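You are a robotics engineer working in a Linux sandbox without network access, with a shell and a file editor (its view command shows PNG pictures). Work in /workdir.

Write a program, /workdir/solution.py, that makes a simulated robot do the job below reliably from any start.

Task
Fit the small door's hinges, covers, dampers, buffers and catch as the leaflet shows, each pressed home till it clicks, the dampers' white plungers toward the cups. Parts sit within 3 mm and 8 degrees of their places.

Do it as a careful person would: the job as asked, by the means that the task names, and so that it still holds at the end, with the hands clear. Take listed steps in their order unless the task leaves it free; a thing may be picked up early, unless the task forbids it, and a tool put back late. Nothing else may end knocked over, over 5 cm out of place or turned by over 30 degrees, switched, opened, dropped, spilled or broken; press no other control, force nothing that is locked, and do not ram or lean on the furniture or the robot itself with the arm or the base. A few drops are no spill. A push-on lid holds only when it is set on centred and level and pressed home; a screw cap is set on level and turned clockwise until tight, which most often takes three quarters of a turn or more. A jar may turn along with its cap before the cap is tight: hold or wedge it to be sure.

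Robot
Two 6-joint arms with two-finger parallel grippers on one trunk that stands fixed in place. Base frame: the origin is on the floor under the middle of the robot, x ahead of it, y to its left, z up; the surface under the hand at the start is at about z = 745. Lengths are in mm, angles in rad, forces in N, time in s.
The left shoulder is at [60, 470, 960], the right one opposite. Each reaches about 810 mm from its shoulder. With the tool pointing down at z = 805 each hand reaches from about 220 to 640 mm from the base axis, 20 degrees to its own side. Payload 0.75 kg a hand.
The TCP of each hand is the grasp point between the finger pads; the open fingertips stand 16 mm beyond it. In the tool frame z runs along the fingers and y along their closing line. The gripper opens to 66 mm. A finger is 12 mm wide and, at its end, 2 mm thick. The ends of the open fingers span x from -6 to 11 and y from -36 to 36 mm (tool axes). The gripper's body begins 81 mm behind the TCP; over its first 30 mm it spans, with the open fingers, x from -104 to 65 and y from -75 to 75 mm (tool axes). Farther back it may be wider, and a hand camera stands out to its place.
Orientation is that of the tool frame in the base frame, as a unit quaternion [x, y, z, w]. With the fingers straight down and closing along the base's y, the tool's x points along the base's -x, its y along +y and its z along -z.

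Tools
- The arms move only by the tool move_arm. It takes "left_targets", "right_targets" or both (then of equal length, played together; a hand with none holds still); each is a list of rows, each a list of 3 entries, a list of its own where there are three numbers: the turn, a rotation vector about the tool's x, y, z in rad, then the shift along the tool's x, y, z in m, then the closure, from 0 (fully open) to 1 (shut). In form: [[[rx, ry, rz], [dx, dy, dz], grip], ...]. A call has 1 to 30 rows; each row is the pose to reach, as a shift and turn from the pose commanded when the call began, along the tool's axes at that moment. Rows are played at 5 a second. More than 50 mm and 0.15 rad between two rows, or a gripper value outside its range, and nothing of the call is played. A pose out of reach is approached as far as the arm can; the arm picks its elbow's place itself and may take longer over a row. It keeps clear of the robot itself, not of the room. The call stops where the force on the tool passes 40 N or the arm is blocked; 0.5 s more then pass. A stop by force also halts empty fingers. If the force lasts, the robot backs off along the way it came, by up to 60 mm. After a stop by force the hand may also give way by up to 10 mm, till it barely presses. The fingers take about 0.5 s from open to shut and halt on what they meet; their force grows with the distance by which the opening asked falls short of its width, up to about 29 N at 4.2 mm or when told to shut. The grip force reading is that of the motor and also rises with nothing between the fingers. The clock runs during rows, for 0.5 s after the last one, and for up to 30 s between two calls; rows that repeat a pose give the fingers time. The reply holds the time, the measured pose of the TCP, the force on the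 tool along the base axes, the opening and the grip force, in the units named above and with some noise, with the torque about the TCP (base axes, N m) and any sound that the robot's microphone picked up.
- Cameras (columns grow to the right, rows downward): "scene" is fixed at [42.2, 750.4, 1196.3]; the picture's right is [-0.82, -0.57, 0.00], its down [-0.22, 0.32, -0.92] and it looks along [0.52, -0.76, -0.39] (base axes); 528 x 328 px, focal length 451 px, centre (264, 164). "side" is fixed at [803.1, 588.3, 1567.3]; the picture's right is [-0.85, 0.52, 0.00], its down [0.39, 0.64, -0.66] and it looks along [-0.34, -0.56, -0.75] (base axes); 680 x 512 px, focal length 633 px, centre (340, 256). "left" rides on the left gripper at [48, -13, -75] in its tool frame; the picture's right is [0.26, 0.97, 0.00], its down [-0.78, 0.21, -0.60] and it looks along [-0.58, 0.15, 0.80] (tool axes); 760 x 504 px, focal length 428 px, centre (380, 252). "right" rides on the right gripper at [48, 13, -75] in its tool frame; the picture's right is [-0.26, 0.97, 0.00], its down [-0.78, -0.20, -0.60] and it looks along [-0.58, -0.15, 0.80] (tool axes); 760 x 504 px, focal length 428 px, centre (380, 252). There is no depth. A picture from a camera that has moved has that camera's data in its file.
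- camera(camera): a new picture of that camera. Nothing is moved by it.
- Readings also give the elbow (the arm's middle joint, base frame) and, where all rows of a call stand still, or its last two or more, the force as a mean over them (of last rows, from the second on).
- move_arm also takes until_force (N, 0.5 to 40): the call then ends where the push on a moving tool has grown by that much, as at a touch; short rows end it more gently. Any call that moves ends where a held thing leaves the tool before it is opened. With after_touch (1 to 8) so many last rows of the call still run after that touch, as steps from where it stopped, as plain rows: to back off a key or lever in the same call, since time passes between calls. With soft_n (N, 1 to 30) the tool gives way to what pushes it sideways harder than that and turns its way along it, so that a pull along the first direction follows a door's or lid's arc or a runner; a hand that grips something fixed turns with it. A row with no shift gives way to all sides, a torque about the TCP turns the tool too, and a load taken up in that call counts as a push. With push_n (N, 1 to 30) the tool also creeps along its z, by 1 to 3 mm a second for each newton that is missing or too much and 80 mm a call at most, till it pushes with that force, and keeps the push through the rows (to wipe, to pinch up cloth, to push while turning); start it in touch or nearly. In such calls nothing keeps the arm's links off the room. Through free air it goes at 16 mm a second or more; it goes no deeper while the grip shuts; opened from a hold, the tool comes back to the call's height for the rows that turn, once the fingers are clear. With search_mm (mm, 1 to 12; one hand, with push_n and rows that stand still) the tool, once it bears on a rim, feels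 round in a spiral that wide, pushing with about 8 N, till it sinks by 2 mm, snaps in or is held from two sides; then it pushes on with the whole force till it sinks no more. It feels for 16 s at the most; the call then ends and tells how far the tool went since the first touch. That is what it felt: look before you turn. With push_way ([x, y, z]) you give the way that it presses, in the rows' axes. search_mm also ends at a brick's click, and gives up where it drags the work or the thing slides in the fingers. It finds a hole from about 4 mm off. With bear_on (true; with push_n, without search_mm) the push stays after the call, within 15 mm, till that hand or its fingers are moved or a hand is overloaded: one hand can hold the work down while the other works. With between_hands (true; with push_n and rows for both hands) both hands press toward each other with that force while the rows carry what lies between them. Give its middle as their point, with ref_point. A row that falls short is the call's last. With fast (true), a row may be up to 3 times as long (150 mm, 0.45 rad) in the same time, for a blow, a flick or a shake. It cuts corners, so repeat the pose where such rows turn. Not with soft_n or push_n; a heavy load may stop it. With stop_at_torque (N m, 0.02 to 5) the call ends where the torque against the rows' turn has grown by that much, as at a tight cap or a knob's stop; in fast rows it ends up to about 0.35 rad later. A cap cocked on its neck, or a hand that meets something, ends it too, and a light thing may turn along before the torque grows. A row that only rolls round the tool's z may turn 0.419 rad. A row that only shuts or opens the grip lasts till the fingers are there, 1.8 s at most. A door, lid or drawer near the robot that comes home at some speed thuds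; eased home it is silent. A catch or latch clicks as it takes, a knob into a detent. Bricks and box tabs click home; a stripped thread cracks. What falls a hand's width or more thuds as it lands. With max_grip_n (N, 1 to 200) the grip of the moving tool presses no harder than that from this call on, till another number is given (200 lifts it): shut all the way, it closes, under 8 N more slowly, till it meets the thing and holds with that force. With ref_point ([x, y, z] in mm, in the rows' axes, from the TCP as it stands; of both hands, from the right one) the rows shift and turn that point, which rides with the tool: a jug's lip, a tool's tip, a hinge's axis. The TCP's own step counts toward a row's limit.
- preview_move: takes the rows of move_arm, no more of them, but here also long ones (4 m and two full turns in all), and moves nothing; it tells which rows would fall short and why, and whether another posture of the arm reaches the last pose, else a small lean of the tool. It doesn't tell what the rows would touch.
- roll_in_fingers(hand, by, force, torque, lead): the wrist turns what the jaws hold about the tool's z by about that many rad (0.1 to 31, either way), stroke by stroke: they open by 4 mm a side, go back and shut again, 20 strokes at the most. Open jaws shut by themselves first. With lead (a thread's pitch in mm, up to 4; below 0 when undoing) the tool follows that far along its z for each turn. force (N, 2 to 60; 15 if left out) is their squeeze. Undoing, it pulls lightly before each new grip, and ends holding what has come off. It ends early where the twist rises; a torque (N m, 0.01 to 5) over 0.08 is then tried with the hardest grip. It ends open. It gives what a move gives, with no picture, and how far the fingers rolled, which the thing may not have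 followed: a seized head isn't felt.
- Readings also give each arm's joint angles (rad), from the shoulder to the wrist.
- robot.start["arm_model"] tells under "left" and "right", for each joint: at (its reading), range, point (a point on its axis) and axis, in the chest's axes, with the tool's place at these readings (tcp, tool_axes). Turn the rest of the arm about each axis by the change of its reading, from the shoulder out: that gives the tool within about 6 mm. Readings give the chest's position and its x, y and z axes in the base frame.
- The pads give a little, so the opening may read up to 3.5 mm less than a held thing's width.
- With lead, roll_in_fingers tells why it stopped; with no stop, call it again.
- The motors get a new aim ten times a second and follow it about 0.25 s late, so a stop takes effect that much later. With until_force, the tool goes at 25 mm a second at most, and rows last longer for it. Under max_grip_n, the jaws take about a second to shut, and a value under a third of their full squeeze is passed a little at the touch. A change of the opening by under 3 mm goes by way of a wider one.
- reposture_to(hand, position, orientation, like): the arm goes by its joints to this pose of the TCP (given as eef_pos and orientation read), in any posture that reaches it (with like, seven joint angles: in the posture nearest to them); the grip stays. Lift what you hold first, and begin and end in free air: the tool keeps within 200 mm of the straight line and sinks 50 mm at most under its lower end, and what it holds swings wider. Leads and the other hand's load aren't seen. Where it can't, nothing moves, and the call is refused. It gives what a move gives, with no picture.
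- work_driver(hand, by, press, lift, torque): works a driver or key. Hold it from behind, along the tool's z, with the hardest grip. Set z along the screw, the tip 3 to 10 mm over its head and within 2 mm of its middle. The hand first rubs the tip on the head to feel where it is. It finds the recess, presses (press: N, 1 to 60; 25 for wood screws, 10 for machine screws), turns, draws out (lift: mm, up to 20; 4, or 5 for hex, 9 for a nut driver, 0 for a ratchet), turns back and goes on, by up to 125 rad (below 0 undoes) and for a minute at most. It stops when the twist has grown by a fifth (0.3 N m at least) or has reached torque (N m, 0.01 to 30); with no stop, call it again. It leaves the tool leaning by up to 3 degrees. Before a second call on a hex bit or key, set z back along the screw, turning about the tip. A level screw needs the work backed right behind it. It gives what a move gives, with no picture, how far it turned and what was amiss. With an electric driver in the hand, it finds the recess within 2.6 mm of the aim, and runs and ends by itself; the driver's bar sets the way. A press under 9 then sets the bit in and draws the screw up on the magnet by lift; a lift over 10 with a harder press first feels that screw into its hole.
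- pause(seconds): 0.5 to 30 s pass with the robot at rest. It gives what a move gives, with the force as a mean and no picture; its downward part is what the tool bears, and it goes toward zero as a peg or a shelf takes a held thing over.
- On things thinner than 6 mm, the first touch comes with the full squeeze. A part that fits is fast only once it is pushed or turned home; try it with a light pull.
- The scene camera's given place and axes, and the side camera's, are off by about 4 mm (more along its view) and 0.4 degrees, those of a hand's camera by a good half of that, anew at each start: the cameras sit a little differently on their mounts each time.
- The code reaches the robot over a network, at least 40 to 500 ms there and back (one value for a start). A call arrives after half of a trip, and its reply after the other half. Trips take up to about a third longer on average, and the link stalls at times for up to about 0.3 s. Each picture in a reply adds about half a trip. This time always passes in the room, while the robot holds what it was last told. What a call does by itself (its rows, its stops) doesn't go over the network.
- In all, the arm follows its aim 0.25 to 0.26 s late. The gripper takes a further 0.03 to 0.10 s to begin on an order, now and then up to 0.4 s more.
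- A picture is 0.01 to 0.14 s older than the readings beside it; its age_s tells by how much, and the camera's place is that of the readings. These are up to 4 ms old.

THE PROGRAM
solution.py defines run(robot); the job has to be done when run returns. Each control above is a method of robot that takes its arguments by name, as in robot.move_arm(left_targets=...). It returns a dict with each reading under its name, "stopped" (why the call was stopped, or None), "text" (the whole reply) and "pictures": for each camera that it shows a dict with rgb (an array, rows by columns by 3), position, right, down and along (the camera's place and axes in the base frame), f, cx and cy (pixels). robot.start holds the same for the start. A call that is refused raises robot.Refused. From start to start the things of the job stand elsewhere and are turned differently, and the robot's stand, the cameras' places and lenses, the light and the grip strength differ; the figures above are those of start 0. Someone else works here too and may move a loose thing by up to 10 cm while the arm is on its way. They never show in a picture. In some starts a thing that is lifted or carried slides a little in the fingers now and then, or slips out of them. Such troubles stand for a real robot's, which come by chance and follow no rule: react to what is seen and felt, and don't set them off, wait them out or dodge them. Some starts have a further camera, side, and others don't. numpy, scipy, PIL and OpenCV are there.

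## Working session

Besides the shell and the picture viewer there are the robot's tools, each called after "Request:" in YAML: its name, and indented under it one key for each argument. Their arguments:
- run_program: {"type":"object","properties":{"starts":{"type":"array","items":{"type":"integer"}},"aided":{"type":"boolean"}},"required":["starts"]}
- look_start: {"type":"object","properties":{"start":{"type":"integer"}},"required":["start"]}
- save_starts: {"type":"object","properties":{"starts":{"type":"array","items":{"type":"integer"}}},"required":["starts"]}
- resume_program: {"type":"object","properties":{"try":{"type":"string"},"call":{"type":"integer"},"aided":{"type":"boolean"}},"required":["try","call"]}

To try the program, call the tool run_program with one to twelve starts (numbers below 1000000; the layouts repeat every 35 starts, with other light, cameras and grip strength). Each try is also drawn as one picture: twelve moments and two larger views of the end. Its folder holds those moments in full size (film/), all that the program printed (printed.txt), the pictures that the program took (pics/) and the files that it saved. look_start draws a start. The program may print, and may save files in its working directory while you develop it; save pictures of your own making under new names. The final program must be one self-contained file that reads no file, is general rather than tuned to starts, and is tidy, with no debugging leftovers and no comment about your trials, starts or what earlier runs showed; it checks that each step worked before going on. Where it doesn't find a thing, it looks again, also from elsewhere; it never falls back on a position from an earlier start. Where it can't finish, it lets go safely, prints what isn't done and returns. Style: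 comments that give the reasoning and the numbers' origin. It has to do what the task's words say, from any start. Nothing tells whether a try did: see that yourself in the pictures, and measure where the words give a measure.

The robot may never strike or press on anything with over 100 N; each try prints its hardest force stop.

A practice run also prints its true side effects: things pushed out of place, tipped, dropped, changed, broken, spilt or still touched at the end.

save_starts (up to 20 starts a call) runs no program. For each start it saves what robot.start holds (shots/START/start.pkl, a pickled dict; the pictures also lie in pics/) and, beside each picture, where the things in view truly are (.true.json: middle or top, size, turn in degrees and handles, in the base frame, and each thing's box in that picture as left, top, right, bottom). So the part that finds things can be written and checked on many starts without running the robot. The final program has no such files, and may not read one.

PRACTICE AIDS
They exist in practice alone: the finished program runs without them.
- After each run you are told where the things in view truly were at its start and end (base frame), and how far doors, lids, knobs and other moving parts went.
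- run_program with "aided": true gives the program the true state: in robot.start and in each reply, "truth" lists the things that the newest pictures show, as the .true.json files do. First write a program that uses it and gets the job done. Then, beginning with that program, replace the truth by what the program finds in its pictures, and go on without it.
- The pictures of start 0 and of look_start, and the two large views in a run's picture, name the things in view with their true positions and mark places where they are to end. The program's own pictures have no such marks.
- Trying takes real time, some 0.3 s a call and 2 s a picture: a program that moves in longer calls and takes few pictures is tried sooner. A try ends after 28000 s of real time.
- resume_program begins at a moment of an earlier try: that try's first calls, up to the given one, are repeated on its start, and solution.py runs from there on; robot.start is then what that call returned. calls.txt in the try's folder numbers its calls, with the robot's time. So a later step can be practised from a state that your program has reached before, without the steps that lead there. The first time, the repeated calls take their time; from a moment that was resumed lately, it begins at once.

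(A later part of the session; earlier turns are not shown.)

```bash
cd /workdir; cat dev/lib.py dev/dbg.py dev/exp2.py dev/tp.py dev/show.sh dev/dry.py
```

```text
import glob,sys
_src=''.join(open(f).read() for f in sorted(glob.glob('/workdir/src/[a-y]_*.py')))
import linecache; linecache.cache['SOL']=(len(_src),None,_src.splitlines(True),'SOL')
exec(compile(_src,'SOL','exec'))
np.set_printoptions(precision=2,suppress=True,linewidth=170)
import pickle,json,time,os
sys.path.insert(0,'/workdir'); from mont import mont
def start(s): return pickle.load(open(f'/workdir/shots/{s%35}/start.pkl','rb'))
def truth(s):
    th={}
    for f in glob.glob(f'/workdir/shots/{s%35}/pics/*.true.json'):
        for t in json.load(open(f))['things']: th[(t['name'],tuple(t['centre']))]=t
    return list(th.values())
def door(s):
    c=np.mean([t['centre'] for t in truth(s) if t['name']=='cup cover'],0); return np.array([c[0]-17,c[1],776.])
def draw(v,items,sc=1,col=(255,0,0),blockers=()):
    im=cv2.resize(v.rgb,None,fx=sc,fy=sc,interpolation=cv2.INTER_CUBIC)
    for shape,T in items:
        for p in (v.samples(shape,T,blockers)[1]+.5)*sc-.5: cv2.circle(im,tuple(int(a) for a in p*16),10 if sc<2 else 14,col,-1,cv2.LINE_AA,4)
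    return im[...,::-1].copy()
def save(name,ims,cols,sc=1): cv2.imwrite(f'/workdir/v/{name}.png',mont(ims,cols,sc))
def rundir(r): return glob.glob("/workdir/runs/%03d_start%s"%(tuple(r) if isinstance(r,tuple) else (r,"*")))[0]
def views(r,sel=None):
    V=[]
    for d in pickle.load(open(rundir(r)+'/views.pkl','rb')):
        if sel is not None and not (sel(d) if callable(sel) else d['n'] in sel): continue
        v=View(dict(rgb=cv2.imread(rundir(r)+f"/v{d['n']:03d}.png")[...,::-1].copy(),f=d['f'],cx=380,cy=252,along=Z,right=X,position=Z))
        v.pose,v.doubt,v.d,v.located=d['pose'],d['doubt'],d,d['located']; v.paint(v.free,finger_shape(d['opening']),inv(d['lens']),0,7); V.append(v)
    return V
def overlay(v):
    im=draw(v,[(JIG,inv(v.pose))]); im[v.free==0]//=2; im[v.free==0,1]+=60; cv2.putText(im,f"{v.d['n']} {v.d['label']}",(4,22),0,.8,(0,0,255),2); return im
RUNS=[(8,s) for s in(1,2,3,4,6,9,11,17,20,23,25,28)]+[(7,5)]
def crop(v,p,r,size=160,items=(),blockers=()):
    Q=apply(inv(v.pose),np.array(p,float)); c=v.pixels(Q); sc=size/2/(r*v.focal/Q[2]); M=np.array([[sc,0,size/2-sc*c[0]],[0,sc,size/2-sc*c[1]]])
    im=cv2.warpAffine(v.rgb[...,::-1],M,(size,size),flags=cv2.INTER_CUBIC)
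    for sh,T in items:
        for q in v.samples(sh,T,blockers)[1]: cv2.circle(im,tuple(int(a*16) for a in M@np.r_[q,1]),10,(0,0,255),-1,cv2.LINE_AA,4)
    return im
def closeups(kind):
    for r in RUNS:
        V=views(r,lambda d:d['label'].startswith(kind))
        for i in range(0,len(V),3):
            a=V[i].d['label'].split(); yield r,V[i:i+3],np.array(a[1:4],float),float(a[4]),float(a[5])
from lib import *
import traceback
KINDS={'press-in hinge':HINGE,'hinge damper':DAMPER,'door buffer':BUFFER,'magnet catch':CATCH,'cup cover':COVER}
def which(robot):
    p=robot.start['left_eef_pos']+robot.start['right_eef_pos']
    return int(np.argmin([np.abs(np.array(start(s)['left_eef_pos']+start(s)['right_eef_pos'])-p).sum() for s in range(35)]))
LOG=dict(n=0,L=[],label='',calls=0,F=[],S=[])
def note(s,what,*k):
    if what=='look':
        arm,view,matched,share=k
        e=untwist(inv(arm.camera(arm.joints)[0])@view.pose); n=LOG['n']; view.n=n
        print('  look',n,LOG['label'],arm.name,int(matched),round(share,2),'res',np.degrees(e[:3]),e[3:])
        cv2.imwrite(f'v{n:03d}.png',view.rgb[...,::-1],[cv2.IMWRITE_PNG_COMPRESSION,1])
        LOG['L'].append(dict(n=n,h=arm.name,label=LOG['label'],pose=view.pose,doubt=view.doubt,f=view.focal,opening=arm.opening,lens=arm.lens,joints=arm.joints,located=view.located,matched=matched,share=share,
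           tools={a.name:(a.tool(),a.opening,a.hold) for a in getattr(s,'arms',[])},parts=[(p.kind.name,p.pose) for p in s.parts])); LOG['n']+=1
        pickle.dump(LOG['L'],open('views.pkl','wb'))
    elif what=='lower':
        a,left,e,tilt=k; print('     low %.1f'%left,e[:2],np.degrees(tilt).round(1),'F',np.round(a.force,1),'u',((a.aim-a.joints)*1000).round().astype(int))
    elif what=='press':
        a,f,sank=k; print('     prs %.1f sank %.2f'%(f,sank),'F',np.round(a.force,1),'at',apply(a.tool()@a.hold,np.zeros(3)) if a.load else apply(a.tool(),NIP),a.opening)
    else: print(' *',what,*[fmt(x) if getattr(x,'shape',0)==(4,4) else x for x in k])
Cell.note=note
_call=Cell.call
def call(s,name,**kw):
    r=_call(s,name,**kw); LOG['calls']+=1
    extra=[l for l in r['text'].split('\n') if not l.startswith(('left_','right_','time_s','chest','stops so far')) and 'mean force' not in l and 'joints allow' not in l]
    if extra or r['stopped']: print('   >>',extra or r['stopped'])
    return r
Cell.call=call
_looks=Cell.looks
def looks(s,arms,without=None):
    cam=s.robot.camera
    class R:
        def __getattr__(self,k): return getattr(robot,k)
        def camera(self,**kw):
            r=cam(**kw)
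            if 'heard' in r['text']: print('   >> CAMERA',r['text'])
            return r
    robot=s.robot; s.robot=R()
    try: return _looks(s,arms,without)
    finally: s.robot=robot
Cell.looks=looks
_follow=Arm.follow
def follow(a,path,*k,**kw):
    q0=a.joints; r=_follow(a,path,*k,**kw); LOG['F'].append((a.name,LOG['label'],q0,np.array(path),a.joints,a.load is not None)); pickle.dump(LOG['F'],open('follow.pkl','wb')); return r
Arm.follow=follow
_play=Arm.play
def play(a,aims,*k):
    q0,a0=a.joints,a.aim; r=_play(a,aims,*k); LOG['S'].append((a.name,LOG['label'],len(aims),q0,a0,a.aim,a.joints,np.array(a.force),a.cell.reply['time_s'])); return r
Arm.play=play
def dump(): pickle.dump(LOG['S'],open('steps.pkl','wb'))
def label(t): LOG['label']=t; print('==',t,'calls',LOG['calls'],'cpu',round(time.process_time()))
def fmt(T): e=untwist(T); return f'{e[3:]} deg {np.degrees(e[:3]).round(1)}'
from dbg import *
def run(robot):
    sys.stdout=open('log.txt','w',1)
    c=Job(robot,find_jig(robot.start['pictures'])); s=which(robot); D=door(s); print('layout',s); V=[]; label('survey')
    for a in c.arms: c.park(a)
    for a in c.arms:
        for x,y,roll in ((-120,80,30),(-120,200,30),(-60,300,30),(-40,360,0),(-60,400,-30),(-160,240,-30)):
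            t=np.array([x,a.side*y,-25.]); T=np.array([a.sighting(upright(lean,a.bearing(t),-a.side*roll),t,360,215) for lean in (-20,-10,0,10,20,30)])
            c.travel(a,T[np.argmax(a.room(a.solve(T))>.03)]); V.append(c.look(a))
    for t in truth(s):
        if t['name'] in KINDS:
            k=KINDS[t['name']]; p=np.array(t['centre'])-D
            if k is COVER: c.parts.append(Part(k,shift(17,np.sign(p[1])*245,-9.8))); continue
            W=sorted([v for v in V if v.usable(v.project(p))],key=lambda v:norm(v.pose[:3,3]-p))[:4]; f=search(k,W,p,.5*k.radius+3)
            c.parts.append(Part(k,f.pose if f else shift(p-k.middle)))
    last=None
    while 1:
        todo=[t for t in c.undone() if t.tries<8 and not (t.kind in(COVER,DAMPER) and any(u.kind is HINGE and u.pose[1,3]==t.pose[1,3] for u in c.undone()))]
        if not todo: break
        seat=todo[0]
        if seat is not last: c.setbacks=0
        last=seat; label(f'{seat.name[4:]} {seat.tries}'); c.fill(seat); dump()
    c.free_hands()
    for a in c.arms: c.park(a)
    label('end'); print('UNDONE',[t.name for t in c.undone()])
from dbg import *
class R:
    def __init__(s,n): s.start=start(n)
def offline(n):
    Cell.note=lambda *k:None
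    c=Job(R(n),shift(door(n))); D=door(n)
    return c
if __name__=='__main__':
    c=offline(7)
    for k,T in ((HINGE,pose(turn(Z,50)@turn(Y,-21),[-170,-230,-5])),(BUFFER,pose(turn(Y,180),[-100,330,-9.5])),(DAMPER,pose(turn(X,90),[-120,400,-18.8])),(DAMPER,pose(turn(X,180),[-120,400,-17.8])),(CATCH,pose(turn(Y,180),[-100,400,-22]))):
        p=Part(k,T); c.parts=[p]; seat=[S.pose for S in seats() if S.kind is k][0]
        for i in range(3):
            t=time.time(); m=c.plan(p,seat)
            if not m: print(k.name,None); break
            p.pose=m.target@inv(GRASPS[k].tools[m.grasp]); print(k.name,m.arm.name,round(m.cost,1),m.seating,angle(m.source[:3,2],-Z).round(),angle(m.target[:3,2],-Z).round(),GRASPS[k].widths[m.grasp],p.pose[2,:3],p.pose[:3,3],round(time.time()-t,1))
            if m.seating: break
#!/bin/bash
# show.sh run start [more filter]
grep -v -E "^ +(low|prs|look)|last look|\* firm|\* closed|${3:-zzzz}" /workdir/runs/$1_start$2/log.txt | sed 's/np.float64//g; s/ calls [0-9]* cpu [0-9]*//; s/  */ /g; s/\[ /[/g' | cut -c1-170
# dry run of the Job's code paths with a fake robot
from tp import *
class Fake:
    class Refused(Exception): pass
    def __init__(s,n): s.start=start(n); s.r=dict(s.start); s.r['stopped']=None; s.r['text']=''
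    def move_arm(s,**k):
        (h,rows),=k.items(); h=h[:-8]; a=[a for a in c.arms if a.name==h][0]
        T=s.cmd.setdefault(h,a.chain(a.aim-a.SAG)[0])@twist(np.r_[rows[-1][0],np.array(rows[-1][1])*1000]); s.cmd[h]=T
        q=a.inverse(T)+a.SAG; q=np.clip(a.joints,q-a.DRAG,q+a.DRAG); T=a.chain(q)[0]; v=rotvec(T[:3,:3]); t=norm(v)
        s.r=dict(s.r); s.r[h+'_eef_pos']=T[:3,3].tolist(); s.r[h+'_orientation']=[*(unit(v)*np.sin(t/2)),np.cos(t/2)]; s.r[h+'_opening']=max(66*(1-rows[-1][2]),s.w); s.r[h+'_force']=[0,0,0]; return s.r
    def camera(s,camera): return dict(text='',pictures={camera:s.start['pictures'][camera]})
r=Fake(7); r.cmd={}; r.w=17; Cell.note=lambda *k:None
c=Job(r,shift(door(7)))
def lk(arm,picture,hiding=()):
    v=View(picture); v.pose=arm.camera(arm.joints)[0]; return v
Arm.look=lk
for a in c.arms: c.park(a)
p=Part(HINGE,pose(turn(Z,50)@turn(Y,-21),[-170,230,-5])); b=Part(BUFFER,shift(73,155,1.3)); k=Part(CATCH,shift(73,0,1.3)); c.parts=[p,b,k]
c.locate=lambda part:c.inspect(part.middle,part)
c.find_hold=lambda *k:True
class F2(Fit):
    def __init__(s,kind,first,views,*k): s.pose=first; s.share=1; s.matched=s.total=np.ones(2)
import lib; lib.Fit=F2; Job.pick.__globals__['Fit']=F2
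Cell.note=lambda s,w,*k: w not in('lower','press') and print(w,[x for x in k if np.ndim(x)<2])
c.fill(c.seats[0]); print(c.standing(c.seats[0]))
r.w=0
c.fill(c.seats[0]); c.fill(c.seats[6]); c.fill(c.seats[8])
r.w=17; a=c.arms[0]; a.load=p; a.hold=inv(GRASPS[HINGE].tools[73]); c.free_hands(); print(p.pose)
```

```bash
cd /workdir; dev/show.sh 020 28 "\* hold|\* located" | head -150
```

```text
layout 28
== survey
== left hinge 0
 * move left 8.9 False 94 leans 34.0 34.0
== left hinge 1
 * move left 0.4 True 78 leans 7.0 15.0
 >> ['heard: snap']
 * inserted hinge 0 True {'snap'} [0.02 0.13 -0.06] deg [0.4 0. -0.5]
 * RESULT hinge True {'snap'} [0.62 0.74] [0.08 0.49 0.11] deg [-0.2 0.1 -0.3]
== right hinge 0
 * move right 0.6 True 75 leans 16.0 5.0
 >> ['heard: snap']
 * inserted hinge 0 True {'snap'} [0.06 0.74 0.6 ] deg [0.1 -0. -0. ]
 * RESULT hinge True {'snap'} [0.65 0.68] [-0.22 0.35 -0.02] deg [1.7 -0.2 -0.7]
== left cover 0
 * move left 0.7 True 853 leans 10.0 10.0
 * inserted cover 0 True set() [0.33 0. 1.63] deg [-0.2 0.1 0. ]
 * inserted cover 1 True set() [0.44 -0.27 1.45] deg [-0.1 -0.1 -0. ]
 * inserted cover 2 True set() [0.75 -0.5 1.37] deg [-0.3 0. -0. ]
 * RESULT cover False set() [0.9 0.71] [0.49 -0.39 1.94] deg [3.7 -1.3 -0.5]
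== left cover 1
 * poke left 5.0 [3.6 -0. 15. ] 0.06382597534939302
 >> ['heard: snap']
 * poked {'snap'} [-0.23 0.53 -0.01] [-1.1, 1.9, 2.2]
 * RESULT cover True {'snap'} [] [0.49 -0.27 0.65] deg [1.3 0.1 0.1]
== right cover 0
 * move right 0.8 True 305 leans 10.0 10.0
 >> ['heard: snap']
 * inserted cover 0 True {'snap'} [-0.08 -0.16 0.44] deg [0.2 -0.2 -0.2]
 >> ['heard: pop']
 * RESULT cover False {'snap', 'pop'} [0.9 0.66] [0.08 0.04 1.28] deg [-2.7 0.6 0.3]
== right hinge 1
 * poke right 5.0 [3.86 -0.08 15. ] 0.6883937164164327
 >> ['heard: snap']
 * poked {'snap'} [0.36 0.59 1.06] [0.4, 0.3, 4.6]
 * RESULT hinge True {'snap'} [] [-0.09 -0.26 0.18] deg [-0.6 -0.2 -0.5]
== right cover 1
 * poke right 10.0 [3.6 -0. 15. ] 0.15849045012424678
 * poked set() [0.55 -0.24 -0.76] [-2.97, -3.02, 20.63]
 * RESULT cover True set() [] [0.02 0.01 0.45] deg [0.2 -3.5 0.2]
== left damper 0
 * move left 2.3 True 147 leans 31.0 0.0
 * SETBACK the damper has slid too far in the fingers
== left damper 1
 * move left 19.2 False 365 leans 6.0 5.0
== left damper 2
 * move right 8.3 False 139 leans 10.0 10.0
== left damper 3
 * move left 1.5 True 131 leans 20.0 20.0
 * inserted damper 0 False set() [1.36 -0.45 8.39] deg [-0.3 -0.4 0.2]
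 * inserted damper 1 False set() [0.16 -0.1 8.89] deg [-0.2 -0.4 0. ]
 * inserted damper 2 False set() [0.76 -0.49 8.23] deg [-0.3 -0.4 0. ]
 * inserted damper 3 False set() [0.84 0.04 9.09] deg [-0.2 -0.3 0.1]
 * inserted damper 4 False set() [0.75 0.77 8.84] deg [0.3 -0.1 0.3]
 * SETBACK the damper does not enter
== left damper 4
 * move left 0.2 True 143 leans 5.0 5.0
 * inserted damper 0 False set() [0.84 -0.51 7.83] deg [0.1 -0.1 0.5]
 * inserted damper 1 False set() [-0.21 -0.14 7.83] deg [-0. -0.2 -0. ]
 * inserted damper 2 False set() [0.73 0.19 8.03] deg [0.2 0. -0. ]
 * inserted damper 3 False set() [-0.81 0.23 7.92] deg [-0.1 0. 0.1]
 * inserted damper 4 False set() [1.69 -1.53 7.87] deg [-0.2 -0.2 0. ]
 * SETBACK the damper does not enter
== left damper 5
 * move left 1.2 True 139 leans 10.0 10.0
 * inserted damper 0 False set() [0.57 -0.23 7.78] deg [-0. -0.1 0.2]
 * inserted damper 1 False set() [0.76 -0.77 8. ] deg [-0.2 -0.3 -0.1]
 * inserted damper 2 False set() [0.18 -0.21 7.75] deg [0. 0. -0.1]
 * inserted damper 3 False set() [0.54 -0.72 8. ] deg [-0.1 -0.6 -0.1]
 * inserted damper 4 False set() [0.7 -0.94 8.02] deg [-0.3 -0.4 0.1]
 * SETBACK the damper does not enter
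== left damper 6
 * move left 0.7 True 139 leans 10.0 10.0
 * inserted damper 0 False set() [-0.34 -0.02 7.57] deg [-0. -0.1 0. ]
 * inserted damper 1 False set() [1.33 -1.95 8.06] deg [-0.4 -0.4 -0.2]
 * inserted damper 2 False set() [-0.12 0.06 7.64] deg [0.4 0.1 0.2]
 * inserted damper 3 False set() [-0.1 0.1 7.91] deg [0. -0. 0.1]
 * inserted damper 4 False set() [0.58 -0.62 7.72] deg [-0.1 -0.5 -0.2]
 * SETBACK the damper does not enter
== left damper 7
 * move left 0.2 True 139 leans 10.0 10.0
 * inserted damper 0 False set() [0.15 -0.48 7.84] deg [0.1 -0.1 -0.3]
 * inserted damper 1 False set() [0.57 -0.45 7.93] deg [-0.3 0. 0.2]
 * inserted damper 2 False set() [0.7 -1. 7.63] deg [-0.4 -0.3 0.3]
 * inserted damper 3 False set() [-0.12 0.74 7.88] deg [0.2 0.1 0.1]
 * inserted damper 4 False set() [1.43 -0.07 7.98] deg [-0.3 -0.4 -0.2]
 * SETBACK the damper does not enter
== right damper 0
 * move left 7.7 False 131 leans 20.0 20.0
== right damper 1
 * move right 0.1 True 143 leans 5.0 5.0
 * inserted damper 0 False set() [0.58 0.96 7.51] deg [-0.2 0.2 0.2]
 * inserted damper 1 False set() [-0.84 -1.25 8.08] deg [-0.4 0.3 0. ]
 * inserted damper 2 False set() [-1.2 -1.34 7.67] deg [-0.2 0.1 -0. ]
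 * inserted damper 3 False set() [0.06 -0.4 7.95] deg [-0. -0.1 -0.1]
 * inserted damper 4 False set() [0.85 -0.44 7.61] deg [0.4 0. -0.1]
 * SETBACK the damper does not enter
== right damper 2
 * move right 0.3 True 147 leans 0.0 0.0
 * inserted damper 0 False set() [0.22 0.31 7.13] deg [-0.1 0.1 -0.1]
 * inserted damper 1 False set() [0.51 0.71 8.4 ] deg [-0.5 0.3 -0.1]
 * inserted damper 2 False set() [0.6 0.58 8.7 ] deg [0.2 0.2 0.2]
 * inserted damper 4 False set() [0.7 1.05 7.71] deg [0.4 -0.3 -0.1]
 * SETBACK the damper does not enter
== right damper 3
 * move right 0.2 True 143 leans 5.0 5.0
 * inserted damper 0 False set() [0.61 -0.57 7.66] deg [-0.4 0.1 -0.1]
 * inserted damper 1 False set() [0.89 0.66 8.58] deg [0.3 -0.4 0.1]
 * inserted damper 2 False set() [0.49 0.29 7.86] deg [0.1 -0.5 -0.3]
 * inserted damper 3 False set() [1.3 3.51 7.93] deg [-0.7 0.7 -0.5]
 * inserted damper 4 False set() [0.63 1.09 8.78] deg [0.4 -0.5 -0.1]
 * SETBACK the damper does not enter
== right damper 4
 * move right 0.6 True 139 leans 10.0 10.0
 * inserted damper 0 False set() [0.84 0.24 7.6 ] deg [0.3 -0.6 -0. ]
 * inserted damper 1 False set() [2. 0.83 7.99] deg [0.2 -0.1 -0.4]
 * inserted damper 2 False set() [0.29 0.25 7.83] deg [0.2 0.2 -0.4]
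 * inserted damper 3 False set() [0.32 -0.64 8. ] deg [0.1 -0.2 0.1]
 * inserted damper 4 False set() [1.28 -0.4 7.97] deg [-0.2 -0. -0. ]
 * SETBACK the damper does not enter
== right damper 5
 * move right 0.8 True 141 leans 5.0 5.0
 * inserted damper 0 False set() [1.69 0.79 6.67] deg [-0.1 -0.3 0.1]
 * inserted damper 1 False set() [0.83 -0.34 6.85] deg [-0.4 0.3 -0.2]
 * inserted damper 2 False set() [-0.02 0.39 6.88] deg [0.2 -0.2 0.1]
 * inserted damper 3 False set() [0.29 -0.07 6.62] deg [0.1 -0.4 0.1]
 * inserted damper 4 False set() [-0.08 0.01 6.8 ] deg [0.2 -0.1 -0.1]
 * SETBACK the damper does not enter
== right damper 6
 * move right 0.5 True 141 leans 5.0 5.0
 * inserted damper 0 False set() [0.2 0.97 7.06] deg [-0.1 0.2 -0.1]
 * inserted damper 1 False set() [0.89 0.25 7.08] deg [-0.1 0. 0.1]
 >> ['heard: snap']
 * inserted damper 2 True {'snap'} [0.09 -2.69 -0.5 ] deg [-0.3 0.5 -0.1]
 * RESULT damper True {'snap'} [0.87 0.83] [0.29 -2.18 -0.44] deg [1. -0.1 0.2]
== left buffer 0
 * move left 1.0 True 202 leans 15.0 15.0
 * SETBACK the buffer has slid too far in the fingers
== left buffer 1
 * move left 10.4 False 335 leans 5.0 5.0
== left buffer 2
 * SETBACK the buffer is not where it was
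== left buffer 3
 * move left 4.3 True 150 leans 34.0 55.0
 * inserted buffer 0 False set() [0.01 1.59 7.93] deg [0. -0.1 0.3]
 * inserted buffer 1 False set() [1.13 1.58 7.83] deg [-0.2 -0.4 0.2]
 * inserted buffer 2 False set() [-0.09 2.12 8.8 ] deg [-0. -0.1 0.3]
 * inserted buffer 3 False set() [0.89 -0.6 8.08] deg [-0.3 0.3 -0.3]
 * inserted buffer 4 False set() [1.69 1.45 8.79] deg [0.2 -0.3 0.3]
 * SETBACK the buffer does not enter
```

```bash
cd /workdir; ls runs/020_start28 | grep -v "^v[0-9]" ; cat runs/020_start28/printed.txt | tail -30; grep -E "look" runs/020_start28/log.txt | awk 'NR%12==0' | sed 's/  */ /g' | cut -c1-140 | head -60
```

```text
calls.txt
film
film.png
follow.pkl
log.txt
pics
printed.txt
solution.py
steps.pkl
views.pkl
 look 11 survey right 247 0.79 res [-0. 0.01 -0.01] [ 0. -0.01 0.02]
 look 22 left hinge 1 left 5 0.63 res [0. 0. 0.] [0. 0. 0.]
 look 32 right hinge 0 left 219 0.89 res [ 0.03 -0.03 -0.03] [ 0.04 -0.16 0.19]
 look 43 left cover 0 left 135 0.92 res [-0.01 -0. 0.01] [ 0.07 -0.08 -0.1 ]
 * last look [ 93. 95. 77. 104.] [108. 103. 99. 120.] [-0.04 0.02 0.02] deg [0. 0. 0.]
 look 66 right cover 1 right 234 0.87 res [ 0. 0.01 -0.03] [-0.06 -0.1 0. ]
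 look 77 left damper 1 left 10 0.78 res [0. 0. 0.] [0. 0. 0.]
 look 87 left damper 2 right 8 0.46 res [0. 0. 0.] [0. 0. 0.]
 look 98 left damper 3 left 48 0.57 res [ 0.05 -0.02 0.08] [ 0.1 -0.4 -0.18]
 look 109 left damper 4 left 43 0.64 res [ 0.03 -0.03 0.08] [ 0.07 -0.24 -0.13]
 look 121 left damper 5 left 10 0.47 res [0. 0. 0.] [0. 0. 0.]
 look 132 left damper 6 left 3 0.52 res [0. 0. 0.] [0. 0. 0.]
 look 143 left damper 6 left 48 0.66 res [ 0.03 -0.03 0.08] [ 0.07 -0.26 -0.14]
 look 154 left damper 7 left 50 0.65 res [ 0.02 -0.04 0.1 ] [ 0.04 -0.2 -0.1 ]
 look 166 right damper 0 left 4 0.44 res [0. 0. 0.] [0. 0. 0.]
 look 176 right damper 1 right 41 0.52 res [-0.02 -0.03 0.08] [0.02 0.19 0.1 ]
 look 187 right damper 2 right 35 0.51 res [-0.01 -0.02 0.06] [0.01 0.07 0.01]
 look 199 right damper 3 right 60 0.43 res [0. 0. 0.] [0. 0. 0.]
 look 210 right damper 3 right 49 0.6 res [-0.02 -0.02 0.07] [0.06 0.22 0.13]
 look 221 right damper 4 right 60 0.65 res [-0.04 -0.02 0.08] [0.08 0.3 0.1 ]
 look 232 right damper 5 right 114 0.51 res [0.07 0.18 0.14] [ 0.55 -0.63 0.12]
 look 244 right damper 6 right 50 0.56 res [0.03 0.03 0.03] [ 0.13 -0.21 0.1 ]
 look 255 left buffer 0 left 138 0.52 res [0.01 0.07 0.06] [ 0.15 0.01 -0.01]
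 * last look [37. 42. 37. 53.] [41. 45. 41. 62.] [ 0.14 -0.04 -0.11] deg [0.1 0.3 0.2]
 look 276 left buffer 3 left 148 0.68 res [ 0.1 -0. 0.07] [ 0.01 -0.25 -0.09]
 look 288 left buffer 4 left 7 0.68 res [0. 0. 0.] [0. 0. 0.]
 look 298 left buffer 5 left 20 0.5 res [0. 0. 0.] [0. 0. 0.]
 look 309 left buffer 6 left 9 0.46 res [0. 0. 0.] [0. 0. 0.]
 look 320 right buffer 0 left 8 0.72 res [0. 0. 0.] [0. 0. 0.]
 look 330 right buffer 2 left 6 0.61 res [0. 0. 0.] [0. 0. 0.]
 look 340 right buffer 4 right 25 0.53 res [ 0.02 -0.01 0.01] [-0.13 0. -0.06]
 look 350 right buffer 5 right 38 0.58 res [-0.09 -0.06 -0. ] [-0.59 0.86 0.38]
 look 361 right buffer 7 right 20 0.31 res [0. 0. 0.] [0. 0. 0.]
 look 372 catch 2 right 136 0.38 res [0. 0. 0.] [0. 0. 0.]
 look 384 catch 6 right 136 0.38 res [0. 0. 0.] [0. 0. 0.]
```

```bash
cd /workdir; awk '/== left damper 0/,/== left damper 3/' runs/020_start28/log.txt | sed 's/np.float64//g;s/  */ /g;s/\[ /[/g' | cut -c1-150 | grep -v "prs" | head -120
```

```text
== left damper 0 calls 380 cpu 30
 look 67 left damper 0 left 27 0.69 res [-0.01 -0.03 -0. ] [-0.09 -0.04 -0.07]
 look 68 left damper 0 left 126 0.92 res [-0.02 -0. 0.01] [-0.02 0.07 0.03]
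 look 69 left damper 0 left 216 0.85 res [0.01 -0. -0.01] [-0.02 -0.1 0.04]
 * located damper 0.76 [81. 81. 70.] [0.4 0.4] [-160.64 363.1 -17.44] deg [4.8 45.6 162.2]
 * move left 2.3 True 147 leans 31.0 0.0
 look 70 left damper 0 left 100 0.83 res [-0.03 -0.01 -0.02] [-0.01 0.06 0.04]
 * last look [80. 81. 70. 97.] [95. 110. 102. 134.] [-0.1 0.01 -0.02] deg [-0.1 0.1 0. ]
 low 34.6 [-4.89 0.17] [0.4 -1.9 -0.1] F [0. 0. -1.1] u [0 0 0 0 0 0]
 low 31.0 [-0.05 0.21] [0.2 -0.1 0.3] F [0.6 -0.4 1.5] u [-3 22 4 -2 -3 2]
 low 24.1 [0.47 0.29] [0.2 -0. 0.3] F [0.3 0.6 1.7] u [-3 22 6 -2 -3 2]
 low 17.6 [0.48 -1.69] [0.1 -0.3 -0.2] F [0.7 -0.4 0.8] u [-3 22 5 -2 -3 2]
 low 12.4 [0.3 1.73] [-0. -0. -0.1] F [0.8 1.6 1.5] u [3 22 4 -2 -3 2]
 low 6.9 [-0.84 1.33] [0.1 -0.4 -0.4] F [-0.4 1.4 1.9] u [-3 22 2 -2 -3 2]
 low 3.9 [-0.4 1.15] [-0.1 0.2 0.2] F [0.8 2.8 1.6] u [-2 22 -6 -2 -3 2]
 low 1.6 [-0.23 1.08] [-0.3 0. 0.1] F [-0.6 3.7 2.4] u [-2 22 -5 -2 -3 2]
 low 0.2 [-0.43 1.49] [-0.3 0. 0. ] F [-1.1 3.3 1.2] u [-3 21 -6 -2 0 1]
 low -0.3 [-0.32 1.27] [-0.2 -0. -0.1] F [-2.6 6.2 0.7] u [-3 19 -6 -2 3 2]
 low -0.5 [-0.24 1.36] [-0.2 -0.2 -0.2] F [-2.6 6.5 1.9] u [-3 18 -5 -2 2 2]
 low -0.5 [-0.11 1.35] [-0.1 -0.1 -0.2] F [-1.6 6.5 1.6] u [-3 18 -6 -2 3 2]
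 low -0.4 [-0.11 1.25] [-0.1 -0.1 -0.2] F [-1.6 6.3 2.7] u [-3 18 -6 -2 3 2]
 low -0.3 [-0.14 1.14] [-0.1 -0.2 -0.2] F [-0.8 7.2 0.1] u [0 0 2 -2 -2 3]
 * closed 25.4 24.4 [0.6 1.73 -1.55] deg [0.1 -0. -0.5]
 low 12.9 [-1.13 1.37] [-0.4 -0.6 0. ] F [0.9 -0.7 -0.6] u [-1 1 -1 -1 -1 1]
 low 9.5 [0.11 0.15] [0.2 0.2 0. ] F [1.3 -0.9 0.8] u [-2 22 6 1 -3 -2]
 low 5.5 [-0.21 -0.34] [0.2 0.1 -0.1] F [0.6 -0.4 1.1] u [-1 22 6 -1 -3 1]
 low 4.2 [-0.31 0.06] [0.2 0.1 -0.2] F [-1.3 0.4 2.2] u [2 22 5 2 -3 2]
 low 4.1 [0.41 -0.06] [0.3 0.1 -0.2] F [-1.3 1.5 5.4] u [0 23 8 5 -6 2]
 look 71 left damper 0 left 45 0.67 res [0.05 -0.01 0.03] [0.11 -0.32 -0.16]
 look 72 left damper 0 right 207 0.76 res [-0.1 0.13 0.21] [0.38 0.22 0.15]
 * hold damper [0.35 0.36] [117. 39.] [0.3 -0.2 -5.37] deg [-0.8 -12.8 0.2] [0.28 0.29 0.32] 20.2
 * firm [0.23 0.21] [-0.2 -0.02 -0.03] deg [0. -0.4 0.2]
 look 73 left damper 0 left 34 0.65 res [0.02 -0. 0.02] [0.06 -0.14 -0.1 ]
 look 74 left damper 0 right 222 0.77 res [-0.09 0.11 0.21] [0.32 0.13 0.13]
 * hold damper [0.41 0.31] [124. 48.] [-1.58 0.6 -1.53] deg [-1.5 36.4 -3.6] [0.16 0.31 0.27] 20.2
 look 75 left damper 0 left 58 0.63 res [0.03 -0.02 0.09] [0.07 -0.25 -0.12]
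 look 76 left damper 0 right 148 0.75 res [-0.01 0.07 0.07] [0.17 -0.06 0.04]
 * hold damper [0.48 0.36] [89. 49.] [-8.87 -2.05 -2.41] deg [-2.2 27.8 0.6] [0.2 0.33 0.27] 20.0
 * SETBACK the damper has slid too far in the fingers
== left damper 1 calls 415 cpu 35
 look 77 left damper 1 left 10 0.78 res [0. 0. 0.] [0. 0. 0.]
 * hold damper [0.49] [106.] [10.34 0.01 -4.07] deg [1.5 -34.9 0.3] [0.4 0.34 0.47] 20.0
 * firm [0.32] [0.08 -0.25 -0.03] deg [-0.1 -0.6 0.2]
 low 15.0 [-1.39 5.15] [-1. -0.5 0.1] F [-0.9 1.6 -1.3] u [-2 0 0 -2 2 0]
 low 11.4 [0.33 2.26] [-0.3 -0.1 -0.5] F [-1.7 3.5 0.8] u [-2 22 0 -2 -3 -2]
 low 7.7 [0.34 -1.16] [0.3 0.2 -0.1] F [-0.5 1.4 1. ] u [-1 22 6 -2 -3 2]
 low 6.7 [0.84 -1.92] [0.5 0.4 0.2] F [0.7 -0.5 2.2] u [2 22 5 -2 -3 -1]
 low 2.5 [-0.13 0.44] [-0.2 -0.1 0.2] F [-1.1 1.7 0.4] u [2 22 6 -1 3 -2]
 low 0.2 [-0.56 1.04] [-0.2 -0.2 0. ] F [0. 0.4 0.5] u [1 21 3 0 -3 -2]
 look 78 left damper 1 left 16 0.47 res [0. 0. 0.] [0. 0. 0.]
 look 79 left damper 1 left 101 0.74 res [0.2 0.13 0.05] [0.42 -0.3 0.21]
 look 80 left damper 1 left 12 0.34 res [0. 0. 0.] [0. 0. 0.]
 * located damper 0.84 [84. 108. 75.] [7. 99.2] [-240.79 3.7 -19.14] deg [67. 73.8 73.5]
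 * move left 19.2 False 365 leans 6.0 5.0
 look 81 left damper 1 left 52 0.94 res [-0.05 -0.02 -0.01] [-0.04 0.25 -0.18]
 * last look [82. 107. 74. 152.] [103. 133. 81. 191.] [-0.05 0.05 -0.02] deg [-0.1 0. 0. ]
 low 34.7 [-3.37 1.84] [-0.5 -0.7 0.4] F [0.7 -0.6 0.1] u [0 0 0 0 0 0]
 low 31.8 [-0.12 -0.88] [0.3 0.1 -0. ] F [1.3 -0.7 -0.1] u [2 22 4 3 -3 -2]
 low 25.2 [-0.39 0.5 ] [0.3 0.1 -0.1] F [0. -1.2 1.5] u [1 22 6 3 -3 -2]
 low 19.7 [0.51 -0.18] [0.3 0.4 -0.2] F [0.3 -1.4 1.1] u [-2 22 6 3 -3 1]
 low 13.1 [-1.01 2.06] [-0.4 0. -0.2] F [-0.4 0.1 0.7] u [2 22 6 -3 -3 2]
 low 6.7 [-1.52 1.63] [-0.4 -0.1 -0.4] F [0.3 0.9 0.9] u [-2 22 6 0 -3 2]
 low 5.7 [0.03 -0.78] [0.3 0.3 0. ] F [-2.9 3.8 1.1] u [2 22 -5 1 -3 2]
 low 4.8 [0.44 -1.31] [0.4 0.3 0. ] F [-1.7 1.8 1.6] u [2 22 -3 -2 -2 1]
 low 2.2 [-0.52 -0.69] [0.2 0.1 -0.2] F [-2.8 4.1 1.1] u [2 22 -3 0 3 -1]
 low 1.4 [-0.01 -0.75] [0.1 0.2 -0.2] F [-2.4 4. 0. ] u [2 21 0 0 -3 2]
 low 0.9 [0.28 -1.07] [0.2 0.1 -0.1] F [0. 0.7 0.1] u [2 21 6 1 -3 2]
 low 0.2 [0.89 -0.67] [0.2 0.1 -0.1] F [-0.7 0.6 0.3] u [1 21 6 2 3 1]
 low 0.1 [0.99 -0.57] [0.2 0.1 -0.1] F [-1.5 2.5 -0.3] u [0 0 0 0 0 0]
 * closed 51.0 52.0 [-1.12 -1.04 -0.66] deg [0.3 -0.1 -0. ]
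 look 82 left damper 1 left 3 0.27 res [0. 0. 0.] [0. 0. 0.]
 * hold damper [0.72] [220.] [0.09 0.75 0.14] deg [-0.4 -0.2 0.4] [0.3 0.34 0.31] 51.0
 * firm [0.72] [0.07 0.4 0.1 ] deg [-0.4 -0.2 0.3]
 low 27.0 [0.09 0.97] [-0.7 -0.4 0.2] F [-0.5 1.5 -1.1] u [0 0 0 1 0 0]
 low 21.9 [0.81 -0.76] [-0.2 -0.2 0.2] F [0. -0.4 0.9] u [2 22 6 -3 -3 2]
 low 15.3 [-0.17 -0.26] [-0.2 -0.2 0.2] F [0.7 -0.3 1.1] u [-1 22 6 -3 -3 2]
 low 9.1 [-0.45 -0.16] [-0.2 -0.1 0.2] F [0.3 -1.3 2. ] u [2 22 5 -3 -3 1]
 low 3.9 [-0.87 0.98] [-0.4 -0.3 0.2] F [-0.3 -0.1 1.3] u [2 22 4 -3 -3 -1]
 low 2.3 [-0.24 -0.1 ] [-0.1 -0.3 -0.1] F [0.2 -0.1 1.7] u [1 21 6 -3 -3 -1]
 low 1.6 [0.73 0.44] [-0.2 0. 0.2] F [0. -0.2 1.3] u [-2 22 5 3 -3 -1]
 low 1.2 [0.58 0.69] [-0.4 -0.1 0.2] F [-0.8 1.9 3.7] u [-3 22 8 -4 -10 -1]
 low 1.2 [0.58 0.59] [-0.4 -0.1 0.2] F [0.7 2.3 6.2] u [-3 23 9 -7 -15 -1]
== left damper 2 calls 462 cpu 39
 look 83 left damper 2 right 1 0.02 res [0. 0. 0.] [0. 0. 0.]
 look 84 left damper 2 right 0 0.02 res [0. 0. 0.] [0. 0. 0.]
 look 85 left damper 2 right 107 0.42 res [0. 0. 0.] [0. 0. 0.]
 * located damper 0.8 [85. 71. 68.] [5.1 0.9] [68.92 -342.72 -11.57] deg [-0.4 -0.1 0.5]
 * move right 8.3 False 139 leans 10.0 10.0
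 look 86 left damper 2 right 33 0.18 res [0. 0. 0.] [0. 0. 0.]
 * last look [85. 71. 68. 129.] [104. 96. 80. 135.] [-0.09 -0.05 0.1 ] deg [-0.7 0. 0. ]
 low 31.4 [-0.78 2.01] [-0.9 -0.6 0.2] F [1.6 0.7 -0.2] u [0 0 0 0 0 0]
 low 26.9 [0.36 0.88] [-0.6 -0.1 0.2] F [-0.8 -0.2 0.6] u [3 20 6 -2 -3 2]
 low 20.8 [-0.83 -0.39] [-0.2 -0.1 -0.2] F [-1.5 -0.7 0.4] u [3 22 6 -3 -3 -2]
 low 16.6 [0.28 -0.25] [0.1 0.2 -0.1] F [-0.8 -0.1 1. ] u [1 22 6 -2 -3 2]
 low 8.6 [-1.67 0.31] [0.2 -0.4 -0.1] F [-2.5 -1.2 0.4] u [0 22 6 1 -3 2]
 low 6.2 [0.1 1.25] [-0.1 0.1 0.3] F [-0.4 -0.1 0.5] u [-3 22 6 -3 -3 2]
 low 5.1 [0.87 0.98] [-0.1 0.4 -0.3] F [0.4 1.5 2.2] u [-3 22 6 -2 -3 -2]
 low 0.2 [-1.15 0.26] [0.1 -0.1 -0.1] F [-3.4 -1. 0.5] u [-3 22 6 3 -3 2]
 low -0.7 [-1.08 0.13] [0.1 -0.2 0. ] F [-2.3 -0.6 -0.5] u [0 -3 3 -1 -2 -1]
 * closed 23.7 24.4 [-0.82 -0.39 -0.15] deg [-0. -0.1 0.1]
 look 87 left damper 2 right 8 0.46 res [0. 0. 0.] [0. 0. 0.]
 * hold damper [0.88] [129.] [-0.24 0.11 0.27] deg [0.2 1.2 0.5] [0.36 0.29 0.34] 23.7
 * firm [0.87] [-0.12 0.09 0.21] deg [0.2 0.8 0.4]
 low 26.2 [-0.15 0.61] [-0.6 0.2 -0.4] F [-0.3 -1.1 0.1] u [1 0 0 0 0 0]
 low 22.7 [0.22 0.52] [-0.4 0.4 0. ] F [-2.1 -3.6 0.1] u [2 22 -3 -2 -3 2]
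 low 18.0 [0.49 1.08] [-0.4 0.5 0. ] F [-1.7 -1.6 1.1] u [-2 22 -3 3 -3 -2]
 low 13.4 [0.97 1.29] [-0.3 0.5 -0. ] F [-0.9 -0.8 1.5] u [-2 22 -1 3 -3 -2]
 low 9.9 [0.08 0.95] [-0.4 0.1 -0.5] F [0.9 0.5 1.2] u [-2 22 3 3 -3 -2]
 low 4.9 [-0.44 -1.51] [0. -0.2 -0.2] F [-0.3 0. 0.7] u [0 22 2 -3 -3 2]
 low 2.0 [-0.22 -1.03] [0. 0. 0.] F [-1.1 -2.7 1.2] u [1 22 -6 0 -3 2]
 low 1.8 [0.27 -0.63] [0. 0. 0.] F [-1.7 -1.9 1.3] u [2 22 -3 2 -3 2]
 low 1.8 [0.47 -0.32] [0. 0. 0.] F [-3. -2.9 2.7] u [2 22 -1 3 -3 2]
 low 1.7 [0.59 -0.09] [-0. 0.1 0. ] F [-1.2 -3. 5.7] u [3 24 -1 4 -3 1]
== left damper 3 calls 495 cpu 42
```

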